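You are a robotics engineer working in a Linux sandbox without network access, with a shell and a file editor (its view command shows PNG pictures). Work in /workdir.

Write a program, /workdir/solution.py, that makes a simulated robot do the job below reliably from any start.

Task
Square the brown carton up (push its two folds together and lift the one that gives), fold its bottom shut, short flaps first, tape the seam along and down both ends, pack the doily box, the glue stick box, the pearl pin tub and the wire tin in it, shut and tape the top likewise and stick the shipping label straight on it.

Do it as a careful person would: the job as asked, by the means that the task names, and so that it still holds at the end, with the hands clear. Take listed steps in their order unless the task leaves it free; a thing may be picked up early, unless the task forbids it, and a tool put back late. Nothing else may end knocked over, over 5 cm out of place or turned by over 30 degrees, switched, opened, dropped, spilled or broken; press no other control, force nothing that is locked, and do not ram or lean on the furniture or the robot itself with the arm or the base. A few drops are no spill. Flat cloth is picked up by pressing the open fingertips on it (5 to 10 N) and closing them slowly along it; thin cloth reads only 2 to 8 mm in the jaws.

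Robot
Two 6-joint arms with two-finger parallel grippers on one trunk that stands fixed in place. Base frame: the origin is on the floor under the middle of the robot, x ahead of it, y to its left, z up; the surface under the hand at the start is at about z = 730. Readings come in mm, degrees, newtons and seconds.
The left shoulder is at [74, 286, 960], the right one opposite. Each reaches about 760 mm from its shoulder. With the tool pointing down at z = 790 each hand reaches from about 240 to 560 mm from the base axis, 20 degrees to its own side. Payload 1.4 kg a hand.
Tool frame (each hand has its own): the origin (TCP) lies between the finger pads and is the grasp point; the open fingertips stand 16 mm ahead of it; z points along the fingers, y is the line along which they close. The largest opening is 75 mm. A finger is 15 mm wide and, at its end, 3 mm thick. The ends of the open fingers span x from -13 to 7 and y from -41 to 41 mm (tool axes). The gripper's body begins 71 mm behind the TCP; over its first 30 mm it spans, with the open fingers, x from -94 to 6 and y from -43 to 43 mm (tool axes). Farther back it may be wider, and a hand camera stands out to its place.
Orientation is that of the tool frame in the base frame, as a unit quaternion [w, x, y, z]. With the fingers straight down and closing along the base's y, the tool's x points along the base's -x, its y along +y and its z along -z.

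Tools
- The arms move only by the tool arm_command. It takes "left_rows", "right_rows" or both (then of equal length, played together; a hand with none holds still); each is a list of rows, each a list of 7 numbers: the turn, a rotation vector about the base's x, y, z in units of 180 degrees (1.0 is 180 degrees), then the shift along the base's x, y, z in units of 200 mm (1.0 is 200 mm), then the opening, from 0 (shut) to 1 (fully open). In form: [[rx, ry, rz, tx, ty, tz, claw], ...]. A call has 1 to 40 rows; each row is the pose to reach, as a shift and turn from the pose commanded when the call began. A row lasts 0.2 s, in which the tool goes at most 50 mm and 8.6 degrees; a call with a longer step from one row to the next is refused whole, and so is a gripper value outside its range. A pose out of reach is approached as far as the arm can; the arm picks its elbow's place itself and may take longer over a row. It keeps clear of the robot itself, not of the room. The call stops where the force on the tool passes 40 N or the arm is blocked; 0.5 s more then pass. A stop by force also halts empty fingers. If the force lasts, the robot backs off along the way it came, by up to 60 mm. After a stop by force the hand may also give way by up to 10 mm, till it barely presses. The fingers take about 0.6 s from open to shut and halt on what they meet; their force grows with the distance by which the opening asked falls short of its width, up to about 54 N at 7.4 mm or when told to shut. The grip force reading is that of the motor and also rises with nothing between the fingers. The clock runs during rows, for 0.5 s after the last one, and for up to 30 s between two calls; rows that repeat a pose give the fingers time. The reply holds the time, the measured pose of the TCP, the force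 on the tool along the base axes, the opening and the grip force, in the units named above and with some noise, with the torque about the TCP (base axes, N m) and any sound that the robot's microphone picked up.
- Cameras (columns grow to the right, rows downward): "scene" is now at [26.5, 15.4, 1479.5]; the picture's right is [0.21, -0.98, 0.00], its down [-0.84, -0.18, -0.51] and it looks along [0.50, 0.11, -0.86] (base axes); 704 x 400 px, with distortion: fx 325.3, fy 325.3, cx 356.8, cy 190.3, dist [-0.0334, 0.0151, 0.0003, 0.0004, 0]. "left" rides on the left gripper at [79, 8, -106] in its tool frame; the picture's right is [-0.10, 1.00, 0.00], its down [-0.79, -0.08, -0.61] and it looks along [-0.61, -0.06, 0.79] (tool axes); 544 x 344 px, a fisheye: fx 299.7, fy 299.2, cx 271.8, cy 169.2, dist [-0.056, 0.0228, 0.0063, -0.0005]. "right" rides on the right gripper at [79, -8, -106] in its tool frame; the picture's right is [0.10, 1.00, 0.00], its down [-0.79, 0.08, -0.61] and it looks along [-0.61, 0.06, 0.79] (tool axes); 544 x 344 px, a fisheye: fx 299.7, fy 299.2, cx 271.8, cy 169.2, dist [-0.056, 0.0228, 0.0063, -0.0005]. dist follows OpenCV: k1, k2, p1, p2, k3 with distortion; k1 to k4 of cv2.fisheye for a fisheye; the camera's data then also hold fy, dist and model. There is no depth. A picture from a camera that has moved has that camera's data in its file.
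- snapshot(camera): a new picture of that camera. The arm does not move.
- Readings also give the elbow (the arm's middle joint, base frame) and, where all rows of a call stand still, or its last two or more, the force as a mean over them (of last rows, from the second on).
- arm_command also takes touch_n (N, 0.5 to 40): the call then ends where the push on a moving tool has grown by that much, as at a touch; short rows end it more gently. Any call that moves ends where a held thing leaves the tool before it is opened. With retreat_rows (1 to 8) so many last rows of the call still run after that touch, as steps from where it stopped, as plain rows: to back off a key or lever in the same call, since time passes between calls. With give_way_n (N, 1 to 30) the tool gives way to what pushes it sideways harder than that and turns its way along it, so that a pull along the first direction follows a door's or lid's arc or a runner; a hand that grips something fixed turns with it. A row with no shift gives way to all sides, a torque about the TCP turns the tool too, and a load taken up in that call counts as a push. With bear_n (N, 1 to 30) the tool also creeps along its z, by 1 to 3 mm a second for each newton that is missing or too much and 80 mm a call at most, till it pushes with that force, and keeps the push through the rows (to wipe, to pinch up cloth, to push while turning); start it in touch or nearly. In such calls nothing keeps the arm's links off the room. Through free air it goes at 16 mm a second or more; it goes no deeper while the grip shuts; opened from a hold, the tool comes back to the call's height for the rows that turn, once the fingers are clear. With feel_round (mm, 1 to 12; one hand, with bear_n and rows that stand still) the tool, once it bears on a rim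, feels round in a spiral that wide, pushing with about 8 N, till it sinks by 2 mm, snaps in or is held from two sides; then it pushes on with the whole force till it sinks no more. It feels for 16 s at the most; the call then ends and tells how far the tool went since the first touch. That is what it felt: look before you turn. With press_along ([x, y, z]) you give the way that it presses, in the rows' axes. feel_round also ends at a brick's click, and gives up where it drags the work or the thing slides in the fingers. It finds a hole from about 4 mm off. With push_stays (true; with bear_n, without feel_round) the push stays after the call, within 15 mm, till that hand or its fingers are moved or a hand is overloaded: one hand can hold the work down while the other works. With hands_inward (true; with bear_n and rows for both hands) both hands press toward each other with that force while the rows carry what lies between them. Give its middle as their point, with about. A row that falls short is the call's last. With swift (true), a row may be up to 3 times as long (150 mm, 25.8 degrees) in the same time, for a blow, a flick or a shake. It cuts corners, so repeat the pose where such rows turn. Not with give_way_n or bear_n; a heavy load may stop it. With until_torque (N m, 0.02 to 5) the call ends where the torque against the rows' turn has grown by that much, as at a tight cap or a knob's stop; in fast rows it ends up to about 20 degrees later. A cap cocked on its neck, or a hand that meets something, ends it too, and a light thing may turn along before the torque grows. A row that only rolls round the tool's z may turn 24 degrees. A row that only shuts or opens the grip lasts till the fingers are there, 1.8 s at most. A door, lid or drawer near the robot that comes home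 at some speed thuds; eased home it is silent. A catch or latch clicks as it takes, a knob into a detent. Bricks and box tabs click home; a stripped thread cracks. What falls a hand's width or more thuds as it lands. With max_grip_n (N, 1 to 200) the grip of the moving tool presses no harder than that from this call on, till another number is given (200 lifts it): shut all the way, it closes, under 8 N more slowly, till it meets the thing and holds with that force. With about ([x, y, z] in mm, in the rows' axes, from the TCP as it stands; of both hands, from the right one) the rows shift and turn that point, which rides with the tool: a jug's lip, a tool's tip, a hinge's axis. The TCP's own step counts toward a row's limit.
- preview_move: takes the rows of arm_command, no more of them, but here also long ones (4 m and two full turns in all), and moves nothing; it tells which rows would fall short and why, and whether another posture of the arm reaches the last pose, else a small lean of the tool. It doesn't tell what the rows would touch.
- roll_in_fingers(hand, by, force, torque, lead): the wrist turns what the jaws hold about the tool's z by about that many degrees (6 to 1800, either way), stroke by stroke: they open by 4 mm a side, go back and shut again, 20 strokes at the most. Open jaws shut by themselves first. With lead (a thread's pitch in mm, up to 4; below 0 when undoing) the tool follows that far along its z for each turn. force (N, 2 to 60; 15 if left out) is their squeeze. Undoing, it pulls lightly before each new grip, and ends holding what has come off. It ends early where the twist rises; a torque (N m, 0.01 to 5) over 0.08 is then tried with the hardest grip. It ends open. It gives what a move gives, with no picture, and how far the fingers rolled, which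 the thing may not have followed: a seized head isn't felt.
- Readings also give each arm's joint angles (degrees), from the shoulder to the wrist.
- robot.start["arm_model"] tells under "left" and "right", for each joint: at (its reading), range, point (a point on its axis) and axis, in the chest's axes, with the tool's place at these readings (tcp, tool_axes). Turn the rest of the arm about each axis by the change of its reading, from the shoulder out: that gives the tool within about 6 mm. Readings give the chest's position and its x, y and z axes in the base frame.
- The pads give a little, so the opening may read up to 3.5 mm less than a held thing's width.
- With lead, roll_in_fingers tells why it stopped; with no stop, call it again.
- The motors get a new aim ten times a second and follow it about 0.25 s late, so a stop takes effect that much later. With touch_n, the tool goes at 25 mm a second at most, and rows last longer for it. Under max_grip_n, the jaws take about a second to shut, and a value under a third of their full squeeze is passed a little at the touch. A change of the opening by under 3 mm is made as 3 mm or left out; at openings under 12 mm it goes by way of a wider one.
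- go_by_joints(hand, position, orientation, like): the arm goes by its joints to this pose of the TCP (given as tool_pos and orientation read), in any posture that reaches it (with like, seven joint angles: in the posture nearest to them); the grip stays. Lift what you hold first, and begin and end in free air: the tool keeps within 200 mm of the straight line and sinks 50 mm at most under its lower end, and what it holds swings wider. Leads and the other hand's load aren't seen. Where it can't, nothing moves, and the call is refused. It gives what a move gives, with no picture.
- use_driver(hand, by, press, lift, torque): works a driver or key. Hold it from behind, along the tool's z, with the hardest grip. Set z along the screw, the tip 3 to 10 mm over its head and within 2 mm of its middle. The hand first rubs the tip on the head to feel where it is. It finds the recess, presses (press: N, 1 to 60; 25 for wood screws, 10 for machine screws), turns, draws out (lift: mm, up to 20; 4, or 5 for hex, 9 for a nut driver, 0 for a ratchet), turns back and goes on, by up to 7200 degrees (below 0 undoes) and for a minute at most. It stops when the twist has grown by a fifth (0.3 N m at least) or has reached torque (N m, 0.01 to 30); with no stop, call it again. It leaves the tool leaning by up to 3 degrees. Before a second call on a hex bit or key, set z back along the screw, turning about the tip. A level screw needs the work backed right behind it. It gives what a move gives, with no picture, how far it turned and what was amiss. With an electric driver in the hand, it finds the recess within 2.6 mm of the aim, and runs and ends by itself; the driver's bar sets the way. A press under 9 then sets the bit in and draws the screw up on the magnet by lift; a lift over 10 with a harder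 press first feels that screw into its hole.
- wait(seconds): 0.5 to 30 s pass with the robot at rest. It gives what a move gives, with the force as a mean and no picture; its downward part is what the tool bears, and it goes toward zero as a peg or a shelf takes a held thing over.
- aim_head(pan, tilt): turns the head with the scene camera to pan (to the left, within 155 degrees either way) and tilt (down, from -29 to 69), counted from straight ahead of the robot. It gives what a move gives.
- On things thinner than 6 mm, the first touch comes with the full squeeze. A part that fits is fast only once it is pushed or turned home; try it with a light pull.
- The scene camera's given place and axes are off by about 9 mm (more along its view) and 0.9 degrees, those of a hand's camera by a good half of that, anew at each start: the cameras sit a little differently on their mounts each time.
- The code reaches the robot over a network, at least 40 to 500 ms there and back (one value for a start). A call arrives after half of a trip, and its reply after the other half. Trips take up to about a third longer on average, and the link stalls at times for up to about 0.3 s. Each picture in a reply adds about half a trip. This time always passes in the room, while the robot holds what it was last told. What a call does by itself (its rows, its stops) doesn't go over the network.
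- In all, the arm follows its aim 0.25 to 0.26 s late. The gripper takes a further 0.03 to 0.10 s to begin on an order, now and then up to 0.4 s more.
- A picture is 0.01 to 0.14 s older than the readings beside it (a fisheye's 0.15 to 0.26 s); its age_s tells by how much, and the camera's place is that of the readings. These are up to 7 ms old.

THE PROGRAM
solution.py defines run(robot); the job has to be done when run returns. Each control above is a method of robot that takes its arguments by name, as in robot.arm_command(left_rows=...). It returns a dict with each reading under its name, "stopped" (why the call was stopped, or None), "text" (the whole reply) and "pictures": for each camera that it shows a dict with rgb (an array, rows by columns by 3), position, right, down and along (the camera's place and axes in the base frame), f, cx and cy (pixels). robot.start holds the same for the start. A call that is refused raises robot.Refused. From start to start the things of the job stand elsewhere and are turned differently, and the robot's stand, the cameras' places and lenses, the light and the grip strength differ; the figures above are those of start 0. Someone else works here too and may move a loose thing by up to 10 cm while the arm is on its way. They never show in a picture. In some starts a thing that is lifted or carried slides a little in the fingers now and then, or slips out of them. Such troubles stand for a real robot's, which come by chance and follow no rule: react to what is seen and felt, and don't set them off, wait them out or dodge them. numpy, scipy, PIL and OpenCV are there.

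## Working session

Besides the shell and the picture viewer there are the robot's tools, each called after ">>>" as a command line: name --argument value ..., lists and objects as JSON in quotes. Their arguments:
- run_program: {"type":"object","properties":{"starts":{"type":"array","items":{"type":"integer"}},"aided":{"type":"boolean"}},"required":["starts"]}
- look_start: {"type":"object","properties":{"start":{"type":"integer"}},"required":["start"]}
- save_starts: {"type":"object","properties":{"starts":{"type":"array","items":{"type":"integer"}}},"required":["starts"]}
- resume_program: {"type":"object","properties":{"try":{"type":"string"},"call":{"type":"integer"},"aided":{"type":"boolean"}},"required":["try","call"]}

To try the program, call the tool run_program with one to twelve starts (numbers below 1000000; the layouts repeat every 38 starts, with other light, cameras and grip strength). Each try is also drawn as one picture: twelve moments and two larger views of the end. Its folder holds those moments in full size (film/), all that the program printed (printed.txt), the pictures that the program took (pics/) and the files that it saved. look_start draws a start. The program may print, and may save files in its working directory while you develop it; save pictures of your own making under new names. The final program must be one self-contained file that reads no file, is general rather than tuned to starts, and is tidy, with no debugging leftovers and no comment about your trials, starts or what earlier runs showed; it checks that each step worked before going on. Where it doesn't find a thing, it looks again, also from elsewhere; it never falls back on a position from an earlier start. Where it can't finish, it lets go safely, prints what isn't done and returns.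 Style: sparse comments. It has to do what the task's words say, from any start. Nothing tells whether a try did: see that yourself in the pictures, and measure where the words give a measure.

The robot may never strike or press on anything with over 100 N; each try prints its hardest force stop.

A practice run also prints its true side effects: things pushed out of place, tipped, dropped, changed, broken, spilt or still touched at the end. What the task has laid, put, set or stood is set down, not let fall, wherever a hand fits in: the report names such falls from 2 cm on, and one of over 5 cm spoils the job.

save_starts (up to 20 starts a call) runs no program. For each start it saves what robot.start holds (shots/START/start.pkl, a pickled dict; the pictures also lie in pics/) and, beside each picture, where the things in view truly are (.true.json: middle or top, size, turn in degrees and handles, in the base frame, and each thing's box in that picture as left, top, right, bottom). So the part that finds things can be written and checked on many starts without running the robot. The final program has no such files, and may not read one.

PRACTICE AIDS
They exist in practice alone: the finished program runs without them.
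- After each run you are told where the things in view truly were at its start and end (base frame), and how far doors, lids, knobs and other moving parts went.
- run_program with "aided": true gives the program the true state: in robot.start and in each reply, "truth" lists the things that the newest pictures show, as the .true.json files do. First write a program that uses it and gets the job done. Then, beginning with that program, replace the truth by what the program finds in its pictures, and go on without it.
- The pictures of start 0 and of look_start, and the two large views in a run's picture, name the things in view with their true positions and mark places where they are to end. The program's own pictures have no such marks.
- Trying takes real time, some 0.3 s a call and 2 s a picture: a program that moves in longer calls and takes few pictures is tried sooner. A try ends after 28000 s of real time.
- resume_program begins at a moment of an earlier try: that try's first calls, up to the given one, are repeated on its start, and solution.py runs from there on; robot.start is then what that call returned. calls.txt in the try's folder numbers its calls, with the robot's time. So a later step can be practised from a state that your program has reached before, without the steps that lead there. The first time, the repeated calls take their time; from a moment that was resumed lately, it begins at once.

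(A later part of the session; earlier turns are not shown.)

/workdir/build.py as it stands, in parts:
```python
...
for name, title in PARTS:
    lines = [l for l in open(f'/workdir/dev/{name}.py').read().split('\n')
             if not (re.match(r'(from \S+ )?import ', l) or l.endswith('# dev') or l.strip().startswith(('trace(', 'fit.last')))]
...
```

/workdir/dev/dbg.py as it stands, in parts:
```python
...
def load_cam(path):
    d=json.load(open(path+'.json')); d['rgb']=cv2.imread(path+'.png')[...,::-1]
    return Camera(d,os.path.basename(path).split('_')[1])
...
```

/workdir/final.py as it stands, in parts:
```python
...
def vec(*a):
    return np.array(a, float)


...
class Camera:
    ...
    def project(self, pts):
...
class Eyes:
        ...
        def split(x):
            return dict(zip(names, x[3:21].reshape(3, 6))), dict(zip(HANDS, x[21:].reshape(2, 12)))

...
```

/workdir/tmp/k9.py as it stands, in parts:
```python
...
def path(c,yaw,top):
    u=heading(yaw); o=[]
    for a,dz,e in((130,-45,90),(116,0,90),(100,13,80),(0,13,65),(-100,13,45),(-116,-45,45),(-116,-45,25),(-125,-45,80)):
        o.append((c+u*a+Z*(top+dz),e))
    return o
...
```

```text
truly, at the start (base frame, mm): brown carton middle [391.0, 30.0, 732.0], turned -103.0 degrees; doily box middle [601.0, 159.0, 746.0], turned 122.0 degrees; brown carton inside top [352.0, 39.0, 803.0], turned -103.0 degrees; glue stick box middle [646.0, 314.0, 741.0], turned 145.0 degrees; pearl pin tub middle [481.0, -271.0, 747.0], turned -106.0 degrees; wire tin middle [466.0, -406.0, 743.0], turned 82.0 degrees; shipping label middle [776.0, 184.0, 805.0], turned -132.0 degrees; teal tape gun middle [216.0, -301.0, 759.0], turned -22.0 degrees; brown carton right top flap middle [427.0, -153.0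, 734.0], turned to -0.0 degrees (shut 90.0, open 0.0); brown carton right wall middle [351.0, -136.0, 734.0], turned to 2.0 degrees (shut 90.0, open 0.0); brown carton back top flap middle [437.0, -125.0, 741.0], turned to 0.0 degrees (shut 90.0, open 0.0); brown carton right bottom flap middle [276.0, -117.0, 734.0], turned to -0.0 degrees (shut 90.0, open 0.0)
truly, at the end (base frame, mm): brown carton middle [473.0, -13.0, 777.0], turned -54.0 degrees; brown carton inside top [416.0, -55.0, 738.0], turned -54.0 degrees; shipping label middle [399.0, -64.0, 825.0], turned -143.0 degrees; teal tape gun middle [408.0, -339.0, 759.0], turned 55.0 degrees; brown carton back wall middle [362.0, -103.0, 777.0], turned to 92.7 degrees (shut 90.0, open 0.0); brown carton back top flap middle [390.0, -82.0, 823.0], turned to 90.1 degrees (shut 90.0, open 0.0); brown carton right top flap middle [456.0, -112.0, 819.0], turned to 89.8 degrees (shut 90.0, open 0.0); brown carton right wall middle [478.0, -140.0, 777.0], turned to 87.3 degrees (shut 90.0, open 0.0); brown carton left wall middle [357.0, 24.0, 777.0], turned to 87.3 degrees (shut 90.0, open 0.0)
truly, parts that move: brown carton right top flap turns from 90 (shut) to 0 (open) degrees: -0 at the start, -0 to 159.7 on the way, 89.8 at the end; brown carton right wall turns from 90 (shut) to 0 (open) degrees: 2 at the start, 2 to 135 on the way, 87.3 at the end; brown carton back top flap turns from 90 (shut) to 0 (open) degrees: 0 at the start, -1.5 to 90.3 on the way, 90.1 at the end; brown carton right bottom flap turns from 90 (shut) to 0 (open) degrees: -0 at the start, -0 to 159.3 on the way, 89.7 at the end; brown carton left bottom flap turns from 90 (shut) to 0 (open) degrees: 0 at the start, -5 to 97.9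 on the way, 89.7 at the end; brown carton back wall turns from 90 (shut) to 0 (open) degrees: 178 at the start, 45 to 178 on the way, 92.7 at the end; brown carton back bottom flap turns from 90 (shut) to 0 (open) degrees: 0 at the start, -1.2 to 90.3 on the way, 90 at the end; brown carton front bottom flap turns from 90 (shut) to 0 (open) degrees: 0 at the start, 0 to 90.4 on the way, 90 at the end
The carton is packed, taped and labelled.

start 8112: the program ran to its end; ended at 1358 s after 700 calls; force stops 0; side effects: none; picture: runs/163_start8112/film.png
truly, at the start (base frame, mm): brown carton middle [345.0, -151.0, 732.0], turned -86.0 degrees; doily box middle [376.0, 83.0, 746.0], turned 55.0 degrees; brown carton inside top [306.0, -154.0, 803.0], turned -86.0 degrees; glue stick box middle [221.0, 193.0, 741.0], turned 18.0 degrees; pearl pin tub middle [570.0, -269.0, 747.0], turned -36.0 degrees; wire tin middle [655.0, -322.0, 743.0], turned -121.0 degrees; shipping label middle [506.0, 264.0, 805.0], turned -94.0 degrees; brown carton back wall middle [355.0, -290.0, 741.0], turned to 178.0 degrees (shut 90.0, open 0.0); brown carton back bottom flap middle [274.0, -296.0, 741.0], turned to 0.0 degrees (shut 90.0, open 0.0); brown carton front bottom flap middle [264.0, -157.0, 732.0], turned to 0.0 degrees (shut 90.0, open 0.0); brown carton left wall middle [343.0, -121.0, 738.0], turned to 2.0 degrees (shut 90.0, open 0.0); brown carton left bottom flap middle [266.0, -126.0, 738.0], turned to 0.0 degrees (shut 90.0, open 0.0); brown carton back top flap middle [437.0, -285.0, 741.0], turned to 0.0 degrees (shut 90.0, open 0.0); brown carton front top flap middle [427.0, -145.0, 732.0], turned to 0.0 degrees (shut 90.0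, open 0.0); brown carton left top flap middle [421.0, -115.0, 738.0], turned to 0.0 degrees (shut 90.0, open 0.0); teal tape gun middle [445.0, -474.0, 759.0], turned 25.0 degrees
truly, at the end (base frame, mm): brown carton middle [480.0, -15.0, 777.0], turned -52.0 degrees; shipping label middle [403.0, -68.0, 826.0], turned -142.0 degrees; doily ruffle middle [214.0, 504.0, 769.0], turned 31.0 degrees; ribbon bow middle [320.0, 524.0, 762.0], turned 101.0 degrees; doily ruffle middle [132.0, 488.0, 769.0], turned -16.0 degrees; doily ruffle middle [280.0, 604.0, 769.0], turned -63.0 degrees; doily ruffle middle [198.0, 588.0, 769.0], turned -110.0 degrees; pick board middle [206.0, 546.0, 743.0], turned -79.0 degrees; teal tape gun middle [443.0, -474.0, 759.0], turned 26.0 degrees; label feeder middle [532.0, 262.0, 767.0], turned -94.0 degrees; brown carton back wall middle [371.0, -108.0, 777.0], turned to 92.7 degrees (shut 90.0, open 0.0); brown carton back top flap middle [399.0, -86.0, 823.0], turned to 90.1 degrees (shut 90.0, open 0.0); brown carton right top flap middle [465.0, -115.0, 819.0], turned to 90.0 degrees (shut 90.0, open 0.0); brown carton right wall middle [488.0, -142.0, 777.0], turned to 87.3 degrees (shut 90.0, open 0.0)
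truly, parts that move: brown carton back wall turns from 90 (shut) to 0 (open) degrees: 178 at the start, 45 to 178 on the way, 92.7 at the end; brown carton back bottom flap turns from 90 (shut) to 0 (open) degrees: 0 at the start, -1.3 to 90.4 on the way, 90 at the end; brown carton front bottom flap turns from 90 (shut) to 0 (open) degrees: 0 at the start, -0.3 to 90.5 on the way, 90 at the end; brown carton left wall turns from 90 (shut) to 0 (open) degrees: 2 at the start, 2 to 135 on the way, 87.3 at the end; brown carton left bottom flap turns from 90 (shut) to 0 (open) degrees: 0 at the start, -5.5 to 97.9 on the way, 89.7 at the end; brown carton back top flap turns from 90 (shut) to 0 (open) degrees: 0 at the start, -1.4 to 90.4 on the way, 90.1 at the end; brown carton front top flap turns from 90 (shut) to 0 (open) degrees: 0 at the start, -1.4 to 90.4 on the way, 90.2 at the end; brown carton left top flap turns from 90 (shut) to 0 (open) degrees: 0 at the start, -5.6 to 96.2 on the way, 89.8 at the end
The carton is packed, taped and labelled.

start 8115: the program ran to its end; ended at 993 s after 566 calls; force stops 0; side effects: none; picture: runs/163_start8115/film.png
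truly, at the start (base frame, mm): brown carton middle [339.0, -26.0, 732.0], turned -79.0 degrees; doily box middle [356.0, 159.0, 746.0], turned -53.0 degrees; brown carton inside top [300.0, -34.0, 803.0], turned -79.0 degrees; glue stick box middle [365.0, 272.0, 741.0], turned -28.0 degrees; pearl pin tub middle [614.0, -276.0, 747.0], turned -138.0 degrees; wire tin middle [708.0, -323.0, 743.0], turned -36.0 degrees; shipping label middle [514.0, 308.0, 805.0], turned -90.0 degrees; teal tape gun middle [471.0, -450.0, 759.0], turned 21.0 degrees; brown carton left top flap middle [409.0, 18.0, 738.0], turned to 0.0 degrees (shut 90.0, open 0.0); brown carton left wall middle [333.0, 3.0, 738.0], turned to 2.0 degrees (shut 90.0, open 0.0); label feeder middle [540.0, 308.0, 767.0], turned -90.0 degrees; brown carton front top flap middle [419.0, -11.0, 732.0], turned to 0.0 degrees (shut 90.0, open 0.0); brown carton left bottom flap middle [257.0, -12.0, 738.0], turned to 0.0 degrees (shut 90.0, open 0.0); brown carton front bottom flap middle [259.0, -42.0, 732.0], turned to 0.0 degrees (shut 90.0, open 0.0); brown carton right bottom flap middle [295.0, -208.0, 734.0], turned to -0.0 degrees (shut 90.0, open 0.0); brown carton right wall middle [371.0, -193.0, 734.0], turned to 2.0 degrees (shut 90.0, open 0.0)
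truly, at the end (base frame, mm): brown carton middle [475.0, -7.0, 777.0], turned -49.0 degrees; shipping label middle [401.0, -65.0, 825.0], turned -138.0 degrees; doily ruffle middle [249.0, 539.0, 769.0], turned 31.0 degrees; doily ruffle middle [167.0, 523.0, 769.0], turned -16.0 degrees; ribbon bow middle [355.0, 559.0, 762.0], turned 101.0 degrees; doily ruffle middle [233.0, 623.0, 769.0], turned -110.0 degrees; pick board middle [241.0, 581.0, 743.0], turned -79.0 degrees; doily ruffle middle [316.0, 639.0, 769.0], turned -63.0 degrees; doily ruffle middle [151.0, 607.0, 769.0], turned -157.0 degrees; teal tape gun middle [468.0, -449.0, 759.0], turned 21.0 degrees; label feeder middle [540.0, 308.0, 767.0], turned -90.0 degrees; brown carton back wall middle [370.0, -106.0, 777.0], turned to 92.7 degrees (shut 90.0, open 0.0); brown carton back top flap middle [397.0, -83.0, 823.0], turned to 90.1 degrees (shut 90.0, open 0.0); brown carton right top flap middle [465.0, -108.0, 819.0], turned to 89.8 degrees (shut 90.0, open 0.0); brown carton right wall middle [489.0, -134.0, 777.0], turned to 87.3 degrees (shut 90.0, open 0.0)
truly, parts that move: brown carton left top flap turns from 90 (shut) to 0 (open) degrees: 0 at the start, -5.4 to 96.2 on the way, 89.8 at the end; brown carton left wall turns from 90 (shut) to 0 (open) degrees: 2 at the start, 2 to 135 on the way, 87.3 at the end; brown carton front top flap turns from 90 (shut) to 0 (open) degrees: 0 at the start, -1.4 to 90.3 on the way, 90.2 at the end; brown carton left bottom flap turns from 90 (shut) to 0 (open) degrees: 0 at the start, -5 to 96.7 on the way, 89.7 at the end; brown carton front bottom flap turns from 90 (shut) to 0 (open) degrees: 0 at the start, 0 to 90.4 on the way, 90 at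 the end; brown carton right bottom flap turns from 90 (shut) to 0 (open) degrees: -0 at the start, -0 to 158.2 on the way, 89.7 at the end; brown carton right wall turns from 90 (shut) to 0 (open) degrees: 2 at the start, 2 to 88.8 on the way, 87.3 at the end; brown carton back bottom flap turns from 90 (shut) to 0 (open) degrees: 0 at the start, -1.3 to 90.3 on the way, 90 at the end
The carton is packed, taped and labelled.

start 8118: the program ran to its end; ended at 1113 s after 557 calls; force stops 0; side effects: none; picture: runs/163_start8118/film.png
truly, at the start (base frame, mm): brown carton middle [342.0, -72.0, 732.0], turned -60.0 degrees; doily box middle [477.0, 101.0, 746.0], turned -173.0 degrees; brown carton inside top [308.0, -92.0, 803.0], turned -60.0 degrees; glue stick box middle [312.0, 208.0, 741.0], turned 116.0 degrees; pearl pin tub middle [567.0, -272.0, 747.0], turned -71.0 degrees; wire tin middle [630.0, -340.0, 743.0], turned -62.0 degrees; shipping label middle [488.0, 291.0, 805.0], turned -117.0 degrees; brown carton left top flap middle [394.0, -8.0, 738.0], turned to 0.0 degrees (shut 90.0, open 0.0); brown carton left wall middle [327.0, -46.0, 738.0], turned to 2.0 degrees (shut 90.0, open 0.0); brown carton front top flap middle [413.0, -32.0, 732.0], turned to 0.0 degrees (shut 90.0, open 0.0); brown carton left bottom flap middle [260.0, -84.0, 738.0], turned to 0.0 degrees (shut 90.0, open 0.0); brown carton front bottom flap middle [271.0, -112.0, 732.0], turned to 0.0 degrees (shut 90.0, open 0.0); teal tape gun middle [444.0, -456.0, 759.0], turned 17.0 degrees; label feeder middle [511.0, 280.0, 767.0], turned -117.0 degrees; brown carton right bottom flap middle [359.0, -258.0, 734.0], turned to -0.0 degrees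 (shut 90.0, open 0.0); brown carton back bottom flap middle [341.0, -234.0, 741.0], turned to 0.0 degrees (shut 90.0, open 0.0)
truly, at the end (base frame, mm): shipping label middle [410.0, -62.0, 825.0], turned -140.0 degrees; doily ruffle middle [214.0, 504.0, 769.0], turned 31.0 degrees; ribbon bow middle [320.0, 524.0, 762.0], turned 101.0 degrees; doily ruffle middle [132.0, 488.0, 769.0], turned -16.0 degrees; doily ruffle middle [280.0, 604.0, 769.0], turned -63.0 degrees; doily ruffle middle [198.0, 588.0, 769.0], turned -110.0 degrees; pick board middle [206.0, 546.0, 743.0], turned -79.0 degrees; teal tape gun middle [438.0, -457.0, 759.0], turned 17.0 degrees; doily ruffle middle [115.0, 572.0, 769.0], turned -157.0 degrees; label feeder middle [511.0, 280.0, 767.0], turned -117.0 degrees; brown carton back wall middle [374.0, -105.0, 777.0], turned to 92.7 degrees (shut 90.0, open 0.0); brown carton back top flap middle [401.0, -81.0, 823.0], turned to 90.1 degrees (shut 90.0, open 0.0); brown carton right top flap middle [468.0, -106.0, 819.0], turned to 89.8 degrees (shut 90.0, open 0.0); brown carton right wall middle [492.0, -132.0, 777.0], turned to 87.3 degrees (shut 90.0, open 0.0)
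truly, parts that move: brown carton left top flap turns from 90 (shut) to 0 (open) degrees: 0 at the start, -5.4 to 95.6 on the way, 89.8 at the end; brown carton left wall turns from 90 (shut) to 0 (open) degrees: 2 at the start, 2 to 135 on the way, 87.3 at the end; brown carton front top flap turns from 90 (shut) to 0 (open) degrees: 0 at the start, -1.3 to 90.3 on the way, 90.1 at the end; brown carton left bottom flap turns from 90 (shut) to 0 (open) degrees: 0 at the start, -4.7 to 98.1 on the way, 89.7 at the end; brown carton front bottom flap turns from 90 (shut) to 0 (open) degrees: 0 at the start, -0.1 to 90.5 on the way, 90 at the end; brown carton right bottom flap turns from 90 (shut) to 0 (open) degrees: -0 at the start, -0 to 161.8 on the way, 89.7 at the end; brown carton back bottom flap turns from 90 (shut) to 0 (open) degrees: 0 at the start, -1.3 to 90.3 on the way, 90 at the end; brown carton back wall turns from 90 (shut) to 0 (open) degrees: 178 at the start, 45 to 178 on the way, 92.7 at the end
The carton is packed, taped and labelled.

start 8121: the program ran to its end; ended at 1123 s after 638 calls; force stops 0; side effects: none; picture: runs/163_start8121/film.png
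truly, at the start (base frame, mm): brown carton middle [370.0, -140.0, 732.0], turned -46.0 degrees; doily box middle [255.0, 150.0, 746.0], turned 28.0 degrees; brown carton inside top [342.0, -167.0, 803.0], turned -46.0 degrees; glue stick box middle [290.0, 306.0, 741.0], turned -171.0 degrees; pearl pin tub middle [640.0, -212.0, 747.0], turned -69.0 degrees; wire tin middle [660.0, -338.0, 743.0], turned -41.0 degrees; shipping label middle [576.0, 304.0, 805.0], turned -101.0 degrees; brown carton back bottom flap middle [409.0, -297.0, 741.0], turned to 0.0 degrees (shut 90.0, open 0.0); brown carton back wall middle [467.0, -240.0, 741.0], turned to 178.0 degrees (shut 90.0, open 0.0); brown carton front bottom flap middle [312.0, -196.0, 732.0], turned to 0.0 degrees (shut 90.0, open 0.0); brown carton left bottom flap middle [293.0, -172.0, 738.0], turned to 0.0 degrees (shut 90.0, open 0.0); brown carton left wall middle [349.0, -118.0, 738.0], turned to 2.0 degrees (shut 90.0, open 0.0); brown carton back top flap middle [526.0, -183.0, 741.0], turned to 0.0 degrees (shut 90.0, open 0.0); brown carton left top flap middle [404.0, -64.0, 738.0], turned to 0.0 degrees (shut 90.0, open 0.0); brown carton front top flap middle [428.0, -83.0, 732.0], turned to 0.0 degrees (shut 90.0, open 0.0); teal tape gun middle [471.0, -450.0, 759.0], turned 21.0 degrees
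truly, at the end (base frame, mm): brown carton middle [476.0, -10.0, 777.0], turned -48.0 degrees; shipping label middle [405.0, -66.0, 825.0], turned -138.0 degrees; doily ruffle middle [249.0, 539.0, 769.0], turned 31.0 degrees; doily ruffle middle [167.0, 523.0, 769.0], turned -16.0 degrees; ribbon bow middle [355.0, 559.0, 762.0], turned 101.0 degrees; doily ruffle middle [233.0, 623.0, 769.0], turned -110.0 degrees; pick board middle [241.0, 581.0, 743.0], turned -79.0 degrees; doily ruffle middle [316.0, 639.0, 769.0], turned -63.0 degrees; doily ruffle middle [151.0, 607.0, 769.0], turned -157.0 degrees; teal tape gun middle [465.0, -450.0, 759.0], turned 21.0 degrees; brown carton back wall middle [372.0, -110.0, 777.0], turned to 92.6 degrees (shut 90.0, open 0.0); label feeder middle [602.0, 299.0, 767.0], turned -101.0 degrees; brown carton back top flap middle [399.0, -86.0, 823.0], turned to 90.1 degrees (shut 90.0, open 0.0); brown carton right top flap middle [467.0, -110.0, 819.0], turned to 89.8 degrees (shut 90.0, open 0.0); brown carton right wall middle [492.0, -136.0, 777.0], turned to 87.4 degrees (shut 90.0, open 0.0)
truly, parts that move: brown carton back bottom flap turns from 90 (shut) to 0 (open) degrees: 0 at the start, -1.4 to 90.3 on the way, 90 at the end; brown carton back wall turns from 90 (shut) to 0 (open) degrees: 178 at the start, 45 to 178 on the way, 92.6 at the end; brown carton front bottom flap turns from 90 (shut) to 0 (open) degrees: 0 at the start, -0.4 to 90.4 on the way, 90 at the end; brown carton left bottom flap turns from 90 (shut) to 0 (open) degrees: 0 at the start, -5.6 to 96.2 on the way, 89.7 at the end; brown carton left wall turns from 90 (shut) to 0 (open) degrees: 2 at the start, 2 to 135 on the way, 87.4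 at the end; brown carton back top flap turns from 90 (shut) to 0 (open) degrees: 0 at the start, -2.1 to 90.3 on the way, 90.1 at the end; brown carton left top flap turns from 90 (shut) to 0 (open) degrees: 0 at the start, -5.6 to 95.5 on the way, 89.8 at the end; brown carton front top flap turns from 90 (shut) to 0 (open) degrees: 0 at the start, -4.5 to 90.3 on the way, 90.1 at the end
The carton is packed, taped and labelled.

start 8124: the program ran to its end; ended at 1195 s after 616 calls; force stops 0; side effects: none; picture: runs/163_start8124/film.png
truly, at the start (base frame, mm): brown carton middle [395.0, -155.0, 732.0], turned -84.0 degrees; doily box middle [451.0, 204.0, 746.0], turned 25.0 degrees; brown carton inside top [356.0, -159.0, 803.0], turned -84.0 degrees; glue stick box middle [444.0, 50.0, 741.0], turned 54.0 degrees; pearl pin tub middle [577.0, -211.0, 747.0], turned 112.0 degrees; wire tin middle [680.0, -352.0, 743.0], turned -2.0 degrees; shipping label middle [649.0, 278.0, 805.0], turned -116.0 degrees; doily ruffle middle [285.0, 504.0, 769.0], turned 31.0 degrees; ribbon bow middle [390.0, 524.0, 762.0], turned 101.0 degrees; doily ruffle middle [351.0, 604.0, 769.0], turned -63.0 degrees; doily ruffle middle [268.0, 588.0, 769.0], turned -110.0 degrees; doily ruffle middle [202.0, 488.0, 769.0], turned -16.0 degrees; pick board middle [277.0, 546.0, 743.0], turned -79.0 degrees; doily ruffle middle [186.0, 572.0, 769.0], turned -157.0 degrees; brown carton back bottom flap middle [330.0, -303.0, 741.0], turned to 0.0 degrees (shut 90.0, open 0.0); brown carton back wall middle [410.0, -294.0, 741.0], turned to 178.0 degrees (shut 90.0, open 0.0)
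truly, at the end (base frame, mm): brown carton middle [468.0, -4.0, 777.0], turned -53.0 degrees; shipping label middle [392.0, -54.0, 825.0], turned -142.0 degrees; doily ruffle middle [285.0, 504.0, 769.0], turned 31.0 degrees; doily ruffle middle [202.0, 488.0, 769.0], turned -16.0 degrees; ribbon bow middle [390.0, 524.0, 762.0], turned 101.0 degrees; doily ruffle middle [268.0, 588.0, 769.0], turned -110.0 degrees; doily ruffle middle [186.0, 572.0, 769.0], turned -157.0 degrees; pick board middle [277.0, 546.0, 743.0], turned -79.0 degrees; doily ruffle middle [351.0, 604.0, 769.0], turned -63.0 degrees; teal tape gun middle [506.0, -486.0, 759.0], turned 21.0 degrees; brown carton back wall middle [358.0, -96.0, 777.0], turned to 92.6 degrees (shut 90.0, open 0.0); brown carton back top flap middle [386.0, -74.0, 823.0], turned to 90.1 degrees (shut 90.0, open 0.0); brown carton right top flap middle [452.0, -103.0, 818.0], turned to 91.8 degrees (shut 90.0, open 0.0); brown carton right wall middle [475.0, -131.0, 777.0], turned to 87.4 degrees (shut 90.0, open 0.0); brown carton left wall middle [351.0, 31.0, 777.0], turned to 87.4 degrees (shut 90.0, open 0.0)
truly, parts that move: brown carton back bottom flap turns from 90 (shut) to 0 (open) degrees: 0 at the start, -1.3 to 90.3 on the way, 90 at the end; brown carton back wall turns from 90 (shut) to 0 (open) degrees: 178 at the start, 45 to 178 on the way, 92.6 at the end; brown carton left wall turns from 90 (shut) to 0 (open) degrees: 2 at the start, 2 to 135 on the way, 87.4 at the end; brown carton left bottom flap turns from 90 (shut) to 0 (open) degrees: 0 at the start, -6.2 to 96.3 on the way, 89.7 at the end; brown carton left top flap turns from 90 (shut) to 0 (open) degrees: 0 at the start, -5.4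 to 95.8 on the way, 89.8 at the end; brown carton front bottom flap turns from 90 (shut) to 0 (open) degrees: 0 at the start, 0 to 90.4 on the way, 90 at the end; brown carton front top flap turns from 90 (shut) to 0 (open) degrees: 0 at the start, -2.9 to 90.4 on the way, 90.2 at the end; brown carton back top flap turns from 90 (shut) to 0 (open) degrees: 0 at the start, -0.5 to 90.4 on the way, 90.1 at the end
The carton is packed, taped and labelled.

start 8127: the program ran to its end; ended at 966 s after 538 calls; force stops 0; side effects: none; picture: runs/163_start8127/film.png
truly, at the start (base frame, mm): brown carton middle [312.0, -11.0, 732.0], turned -103.0 degrees; doily box middle [418.0, 181.0, 746.0], turned -30.0 degrees; brown carton inside top [274.0, -2.0, 803.0], turned -103.0 degrees; glue stick box middle [312.0, 272.0, 741.0], turned 128.0 degrees; pearl pin tub middle [550.0, -273.0, 747.0], turned 76.0 degrees; wire tin middle [639.0, -374.0, 743.0], turned 36.0 degrees; shipping label middle [563.0, 295.0, 805.0], turned -100.0 degrees; teal tape gun middle [436.0, -485.0, 759.0], turned 21.0 degrees; brown carton left wall middle [319.0, 19.0, 738.0], turned to 2.0 degrees (shut 90.0, open 0.0); brown carton left top flap middle [394.0, 1.0, 738.0], turned to 0.0 degrees (shut 90.0, open 0.0); brown carton left bottom flap middle [244.0, 36.0, 738.0], turned to 0.0 degrees (shut 90.0, open 0.0); label feeder middle [588.0, 290.0, 767.0], turned -100.0 degrees; brown carton front top flap middle [392.0, -29.0, 732.0], turned to 0.0 degrees (shut 90.0, open 0.0); brown carton front bottom flap middle [233.0, 7.0, 732.0], turned to 0.0 degrees (shut 90.0, open 0.0); ribbon bow middle [320.0, 524.0, 762.0], turned 101.0 degrees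; doily ruffle middle [214.0, 504.0, 769.0], turned 31.0 degrees
truly, at the end (base frame, mm): brown carton middle [478.0, -22.0, 777.0], turned -54.0 degrees; shipping label middle [404.0, -79.0, 825.0], turned -146.0 degrees; doily ruffle middle [214.0, 504.0, 769.0], turned 31.0 degrees; ribbon bow middle [320.0, 524.0, 762.0], turned 101.0 degrees; doily ruffle middle [132.0, 488.0, 769.0], turned -16.0 degrees; doily ruffle middle [280.0, 604.0, 769.0], turned -63.0 degrees; doily ruffle middle [198.0, 588.0, 769.0], turned -110.0 degrees; pick board middle [206.0, 546.0, 743.0], turned -79.0 degrees; teal tape gun middle [436.0, -484.0, 759.0], turned 22.0 degrees; label feeder middle [588.0, 290.0, 767.0], turned -100.0 degrees; brown carton back wall middle [367.0, -113.0, 777.0], turned to 92.7 degrees (shut 90.0, open 0.0); brown carton back top flap middle [395.0, -92.0, 823.0], turned to 90.1 degrees (shut 90.0, open 0.0); brown carton right top flap middle [460.0, -122.0, 819.0], turned to 89.9 degrees (shut 90.0, open 0.0); brown carton right wall middle [483.0, -150.0, 777.0], turned to 87.3 degrees (shut 90.0, open 0.0)
truly, parts that move: brown carton left wall turns from 90 (shut) to 0 (open) degrees: 2 at the start, 2 to 135 on the way, 87.3 at the end; brown carton left top flap turns from 90 (shut) to 0 (open) degrees: 0 at the start, -5.6 to 97.5 on the way, 89.9 at the end; brown carton left bottom flap turns from 90 (shut) to 0 (open) degrees: 0 at the start, -5.4 to 99.1 on the way, 89.7 at the end; brown carton front top flap turns from 90 (shut) to 0 (open) degrees: 0 at the start, -1.3 to 90.3 on the way, 90.2 at the end; brown carton front bottom flap turns from 90 (shut) to 0 (open) degrees: 0 at the start, 0 to 90.4 on the way, 90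 at the end; brown carton right top flap turns from 90 (shut) to 0 (open) degrees: -0 at the start, -1 to 160.5 on the way, 89.9 at the end; brown carton right wall turns from 90 (shut) to 0 (open) degrees: 2 at the start, 2 to 91.7 on the way, 87.3 at the end; brown carton back top flap turns from 90 (shut) to 0 (open) degrees: 0 at the start, -1.5 to 90.4 on the way, 90.1 at the end
The carton is packed, taped and labelled.

start 8130: the program ran to its end; ended at 1249 s after 566 calls; force stops 0; side effects: none; picture: runs/163_start8130/film.png
truly, at the start (base frame, mm): brown carton middle [304.0, 9.0, 732.0], turned -79.0 degrees; doily box middle [443.0, 191.0, 746.0], turned 102.0 degrees; brown carton inside top [265.0, 1.0, 803.0], turned -79.0 degrees; glue stick box middle [357.0, 405.0, 741.0], turned -164.0 degrees; pearl pin tub middle [540.0, -205.0, 747.0], turned -62.0 degrees; wire tin middle [612.0, -267.0, 743.0], turned -94.0 degrees; shipping label middle [479.0, 343.0, 805.0], turned -90.0 degrees; brown carton left top flap middle [374.0, 53.0, 738.0], turned to 0.0 degrees (shut 90.0, open 0.0); label feeder middle [505.0, 343.0, 767.0], turned -90.0 degrees; brown carton left wall middle [298.0, 39.0, 738.0], turned to 2.0 degrees (shut 90.0, open 0.0); brown carton front top flap middle [383.0, 25.0, 732.0], turned to 0.0 degrees (shut 90.0, open 0.0); teal tape gun middle [436.0, -415.0, 759.0], turned 21.0 degrees; brown carton left bottom flap middle [222.0, 24.0, 738.0], turned to 0.0 degrees (shut 90.0, open 0.0); brown carton front bottom flap middle [224.0, -7.0, 732.0], turned to 0.0 degrees (shut 90.0, open 0.0); brown carton right bottom flap middle [260.0, -173.0, 734.0], turned to -0.0 degrees (shut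 90.0, open 0.0); brown carton right wall middle [336.0, -158.0, 734.0], turned to 2.0 degrees (shut 90.0, open 0.0)
truly, at the end (base frame, mm): brown carton middle [476.0, -19.0, 777.0], turned -53.0 degrees; shipping label middle [400.0, -76.0, 825.0], turned -144.0 degrees; doily ruffle middle [214.0, 574.0, 769.0], turned 31.0 degrees; ribbon bow middle [320.0, 595.0, 762.0], turned 101.0 degrees; doily ruffle middle [132.0, 558.0, 769.0], turned -16.0 degrees; teal tape gun middle [435.0, -413.0, 759.0], turned 21.0 degrees; label feeder middle [505.0, 343.0, 767.0], turned -90.0 degrees; pick board middle [206.0, 617.0, 743.0], turned -79.0 degrees; doily ruffle middle [198.0, 659.0, 769.0], turned -110.0 degrees; doily ruffle middle [280.0, 675.0, 769.0], turned -63.0 degrees; brown carton back wall middle [366.0, -111.0, 777.0], turned to 92.7 degrees (shut 90.0, open 0.0); brown carton back top flap middle [394.0, -89.0, 823.0], turned to 90.1 degrees (shut 90.0, open 0.0); brown carton right top flap middle [460.0, -118.0, 818.0], turned to 91.7 degrees (shut 90.0, open 0.0); brown carton right wall middle [483.0, -146.0, 777.0], turned to 87.3 degrees (shut 90.0, open 0.0); brown carton left wall middle [359.0, 16.0, 777.0], turned to 87.3 degrees (shut 90.0, open 0.0)
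truly, parts that move: brown carton left top flap turns from 90 (shut) to 0 (open) degrees: 0 at the start, -5.3 to 98.3 on the way, 89.8 at the end; brown carton left wall turns from 90 (shut) to 0 (open) degrees: 2 at the start, 2 to 135 on the way, 87.3 at the end; brown carton front top flap turns from 90 (shut) to 0 (open) degrees: 0 at the start, -1.4 to 90.4 on the way, 90.2 at the end; brown carton left bottom flap turns from 90 (shut) to 0 (open) degrees: 0 at the start, -4.9 to 99.3 on the way, 89.7 at the end; brown carton front bottom flap turns from 90 (shut) to 0 (open) degrees: 0 at the start, -0.3 to 90.5 on the way, 90 at the end; brown carton right bottom flap turns from 90 (shut) to 0 (open) degrees: -0 at the start, -0 to 158.5 on the way, 89.7 at the end; brown carton right wall turns from 90 (shut) to 0 (open) degrees: 2 at the start, 2 to 91.2 on the way, 87.3 at the end; brown carton back top flap turns from 90 (shut) to 0 (open) degrees: 0 at the start, -0.9 to 90.4 on the way, 90.1 at the end
The carton is packed, taped and labelled.

start 8135: the program ran to its end; ended at 1100 s after 595 calls; force stops 0; side effects: none; picture: runs/163_start8135/film.png
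truly, at the start (base frame, mm): doily box middle [642.0, 86.0, 746.0], turned -51.0 degrees; brown carton inside top [388.0, 114.0, 803.0], turned -124.0 degrees; glue stick box middle [723.0, 376.0, 741.0], turned -149.0 degrees; pearl pin tub middle [433.0, -229.0, 747.0], turned -12.0 degrees; wire tin middle [445.0, -408.0, 743.0], turned 155.0 degrees; shipping label middle [781.0, 204.0, 805.0], turned -135.0 degrees; teal tape gun middle [215.0, -301.0, 759.0], turned -24.0 degrees; brown carton left bottom flap middle [374.0, 160.0, 738.0], turned to 0.0 degrees (shut 90.0, open 0.0); brown carton front bottom flap middle [354.0, 137.0, 732.0], turned to 0.0 degrees (shut 90.0, open 0.0); brown carton back bottom flap middle [275.0, 21.0, 741.0], turned to 0.0 degrees (shut 90.0, open 0.0); brown carton left wall middle [438.0, 117.0, 738.0], turned to 2.0 degrees (shut 90.0, open 0.0); brown carton right bottom flap middle [262.0, -6.0, 734.0], turned to -0.0 degrees (shut 90.0, open 0.0); brown carton back wall middle [343.0, -24.0, 741.0], turned to 178.0 degrees (shut 90.0, open 0.0); brown carton right wall middle [326.0, -49.0, 734.0], turned to 2.0 degrees (shut 90.0, open 0.0); brown carton left top flap middle [502.0, 73.0, 738.0], turned to 0.0 degrees (shut 90.0, open 0.0); brown carton front top flap middle [488.0, 46.0, 732.0], turned to 0.0 degrees (shut 90.0, open 0.0)
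truly, at the end (base frame, mm): brown carton middle [481.0, -9.0, 777.0], turned -50.0 degrees; brown carton inside top [426.0, -54.0, 738.0], turned -50.0 degrees; shipping label middle [409.0, -66.0, 825.0], turned -141.0 degrees; teal tape gun middle [397.0, -319.0, 759.0], turned 64.0 degrees; brown carton back wall middle [375.0, -105.0, 777.0], turned to 92.7 degrees (shut 90.0, open 0.0); brown carton back top flap middle [402.0, -82.0, 823.0], turned to 90.1 degrees (shut 90.0, open 0.0); brown carton right top flap middle [469.0, -109.0, 819.0], turned to 89.8 degrees (shut 90.0, open 0.0); brown carton right wall middle [493.0, -135.0, 777.0], turned to 87.3 degrees (shut 90.0, open 0.0)
truly, parts that move: brown carton left bottom flap turns from 90 (shut) to 0 (open) degrees: 0 at the start, -4.9 to 98.6 on the way, 89.7 at the end; brown carton front bottom flap turns from 90 (shut) to 0 (open) degrees: 0 at the start, 0 to 90.4 on the way, 90 at the end; brown carton back bottom flap turns from 90 (shut) to 0 (open) degrees: 0 at the start, -1.3 to 90.3 on the way, 90 at the end; brown carton left wall turns from 90 (shut) to 0 (open) degrees: 2 at the start, 2 to 135 on the way, 87.3 at the end; brown carton right bottom flap turns from 90 (shut) to 0 (open) degrees: -0 at the start, -0 to 158.5 on the way, 89.7 at the end; brown carton back wall turns from 90 (shut) to 0 (open) degrees: 178 at the start, 45 to 178 on the way, 92.7 at the end; brown carton right wall turns from 90 (shut) to 0 (open) degrees: 2 at the start, 2 to 135 on the way, 87.3 at the end; brown carton left top flap turns from 90 (shut) to 0 (open) degrees: 0 at the start, -5.6 to 97 on the way, 89.8 at the end
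The carton is packed, taped and labelled.
```

```bash
cd /workdir; ls runs/163_start8100 runs/163_start8100/film; ls runs/163_start8100/pics/*.png | wc -l; tail -5 runs/163_start8100/calls.txt | cut -c1-200; python3 - <<'E'
import cv2,glob
for f in sorted(glob.glob('runs/163_start8100/film/*.png'))[-3:]+['runs/163_start8100/film.png']: print(f,cv2.imread(f).shape)
E
```

```text
runs/163_start8100:
calls.txt
film
film.png
pics
printed.txt
solution.py

runs/163_start8100/film:
00_0s.png
01_112s.png
02_298s.png
03_507s.png
04_625s.png
05_707s.png
06_775s.png
07_868s.png
08_997s.png
09_1016s.png
10_1087s.png
11_1117s.png
112
538 1110.8 s arm_command
539 1112.7 s arm_command
540 1115.5 s arm_command
541 1116.5 s go_by_joints
542 1116.9 s snapshot
runs/163_start8100/film/09_1016s.png (400, 640, 3)
runs/163_start8100/film/10_1087s.png (400, 640, 3)
runs/163_start8100/film/11_1117s.png (400, 640, 3)
runs/163_start8100/film.png (1000, 1280, 3)
```

View /workdir/runs/163_start8112/film.png

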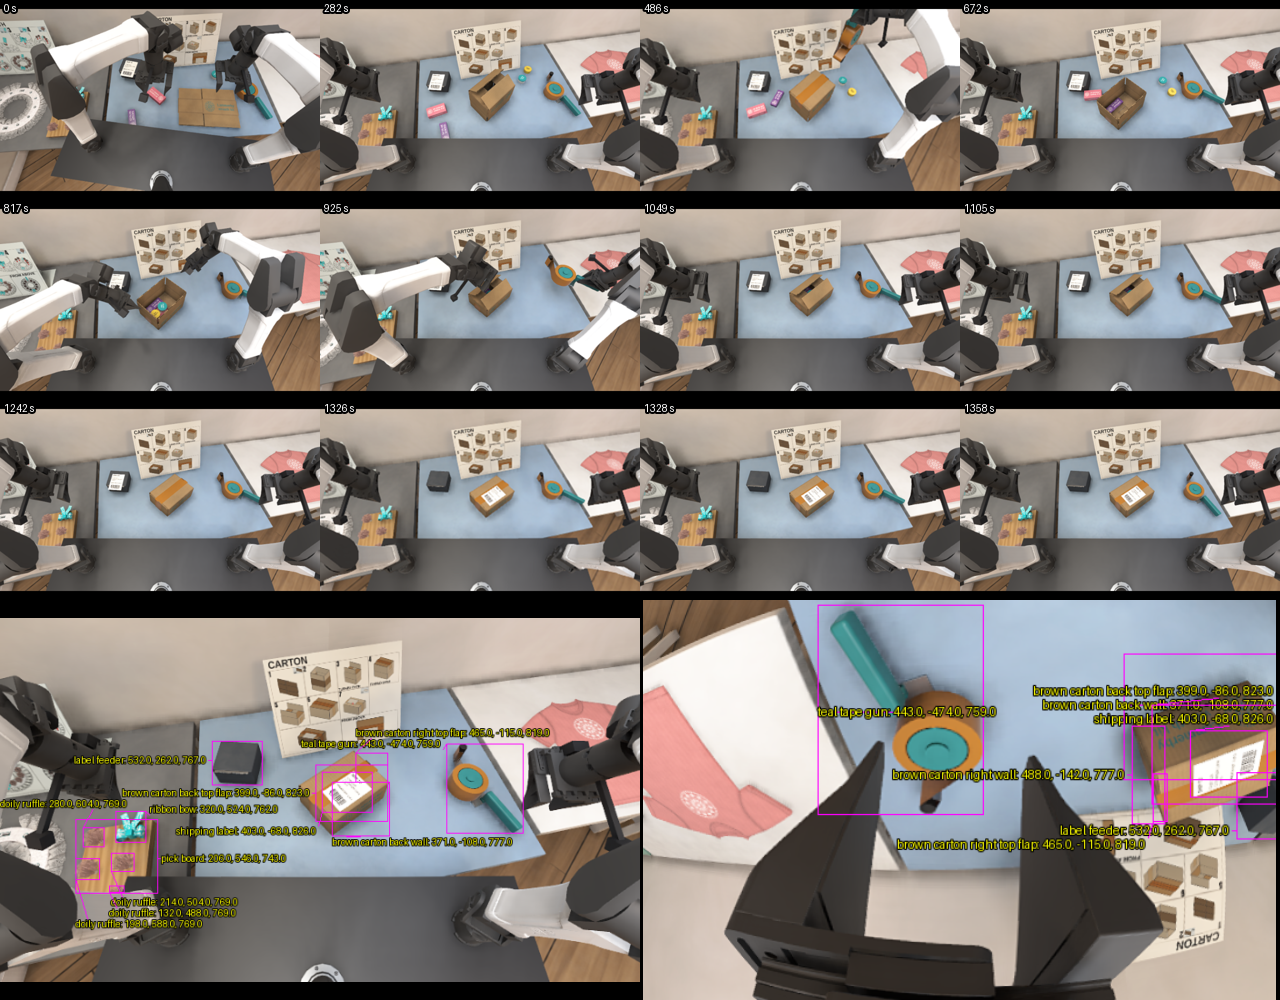

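```bash
cd /workdir; cat > tmp/verify.py <<'E'
import sys,glob,os; sys.path.insert(0,'/workdir/dev')
from dbg import *
def crop(cam,c,half,size=200):
    x,y=cam.project(c).round().astype(int); im=cv2.copyMakeBorder(cam.rgb,half,half,half,half,0)
    return cv2.resize(im[y:y+2*half,x:x+2*half],(size,size),interpolation=cv2.INTER_CUBIC)
def hand(cam,size=200): return cv2.resize(cam.rgb[::-1,::-1][:,100:444],(size,size),interpolation=cv2.INTER_AREA)
rows=[]
for d in sys.argv[2:]:
    fs=sorted(glob.glob(d+'/pics/*.png'),key=lambda f:int(os.path.basename(f).split('_')[0])); kind=[f.split('_')[-1][:-4] for f in fs]
    checks=[i for i in range(25,len(fs)-2) if kind[i:i+3]==['scene','left','right']]
    cams={}
    def C(i): return cams.setdefault(i,load_cam(fs[i][:-4]))
    checks=[i for i in checks if np.linalg.norm(C(i+1).p[:2]-C(i+2).p[:2])<650 and abs(C(i+1).p[2]-C(i+2).p[2])<60]
    b,t=checks[0],checks[-1]
    def teal(i):
        a=crop(C(i),vec(355,0,770),32).astype(int); return ((a[...,1]>a[...,0]+45)&(np.abs(a[...,1]-a[...,2])<28)).sum()
    p=max((i for i in range(b,t) if kind[i]=='scene'),key=teal)
    last=max(i for i in range(len(fs)) if kind[i]=='scene' and abs(C(i).R[1,2]-C(t).R[1,2])<0.02)
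    row=np.hstack([crop(C(b),vec(405,-56,840),75),hand(C(b+1)),hand(C(b+2)),crop(C(p),vec(355,0,790),60),hand(C(t+1)),hand(C(t+2)),crop(C(last),vec(425,-60,800),58)])
    row=np.ascontiguousarray(row); cv2.putText(row,d[-4:]+f' n={len(checks)}',(3,16),0,0.55,(255,0,0),2); rows.append(row)
cv2.imwrite(sys.argv[1],np.vstack(rows)[...,::-1])
E
R=($(ls -d runs/163_start*)); python3 tmp/verify.py tmp/v1.png ${R[@]:0:6}; python3 tmp/verify.py tmp/v2.png ${R[@]:6:6}
```

```text
(no output)
```

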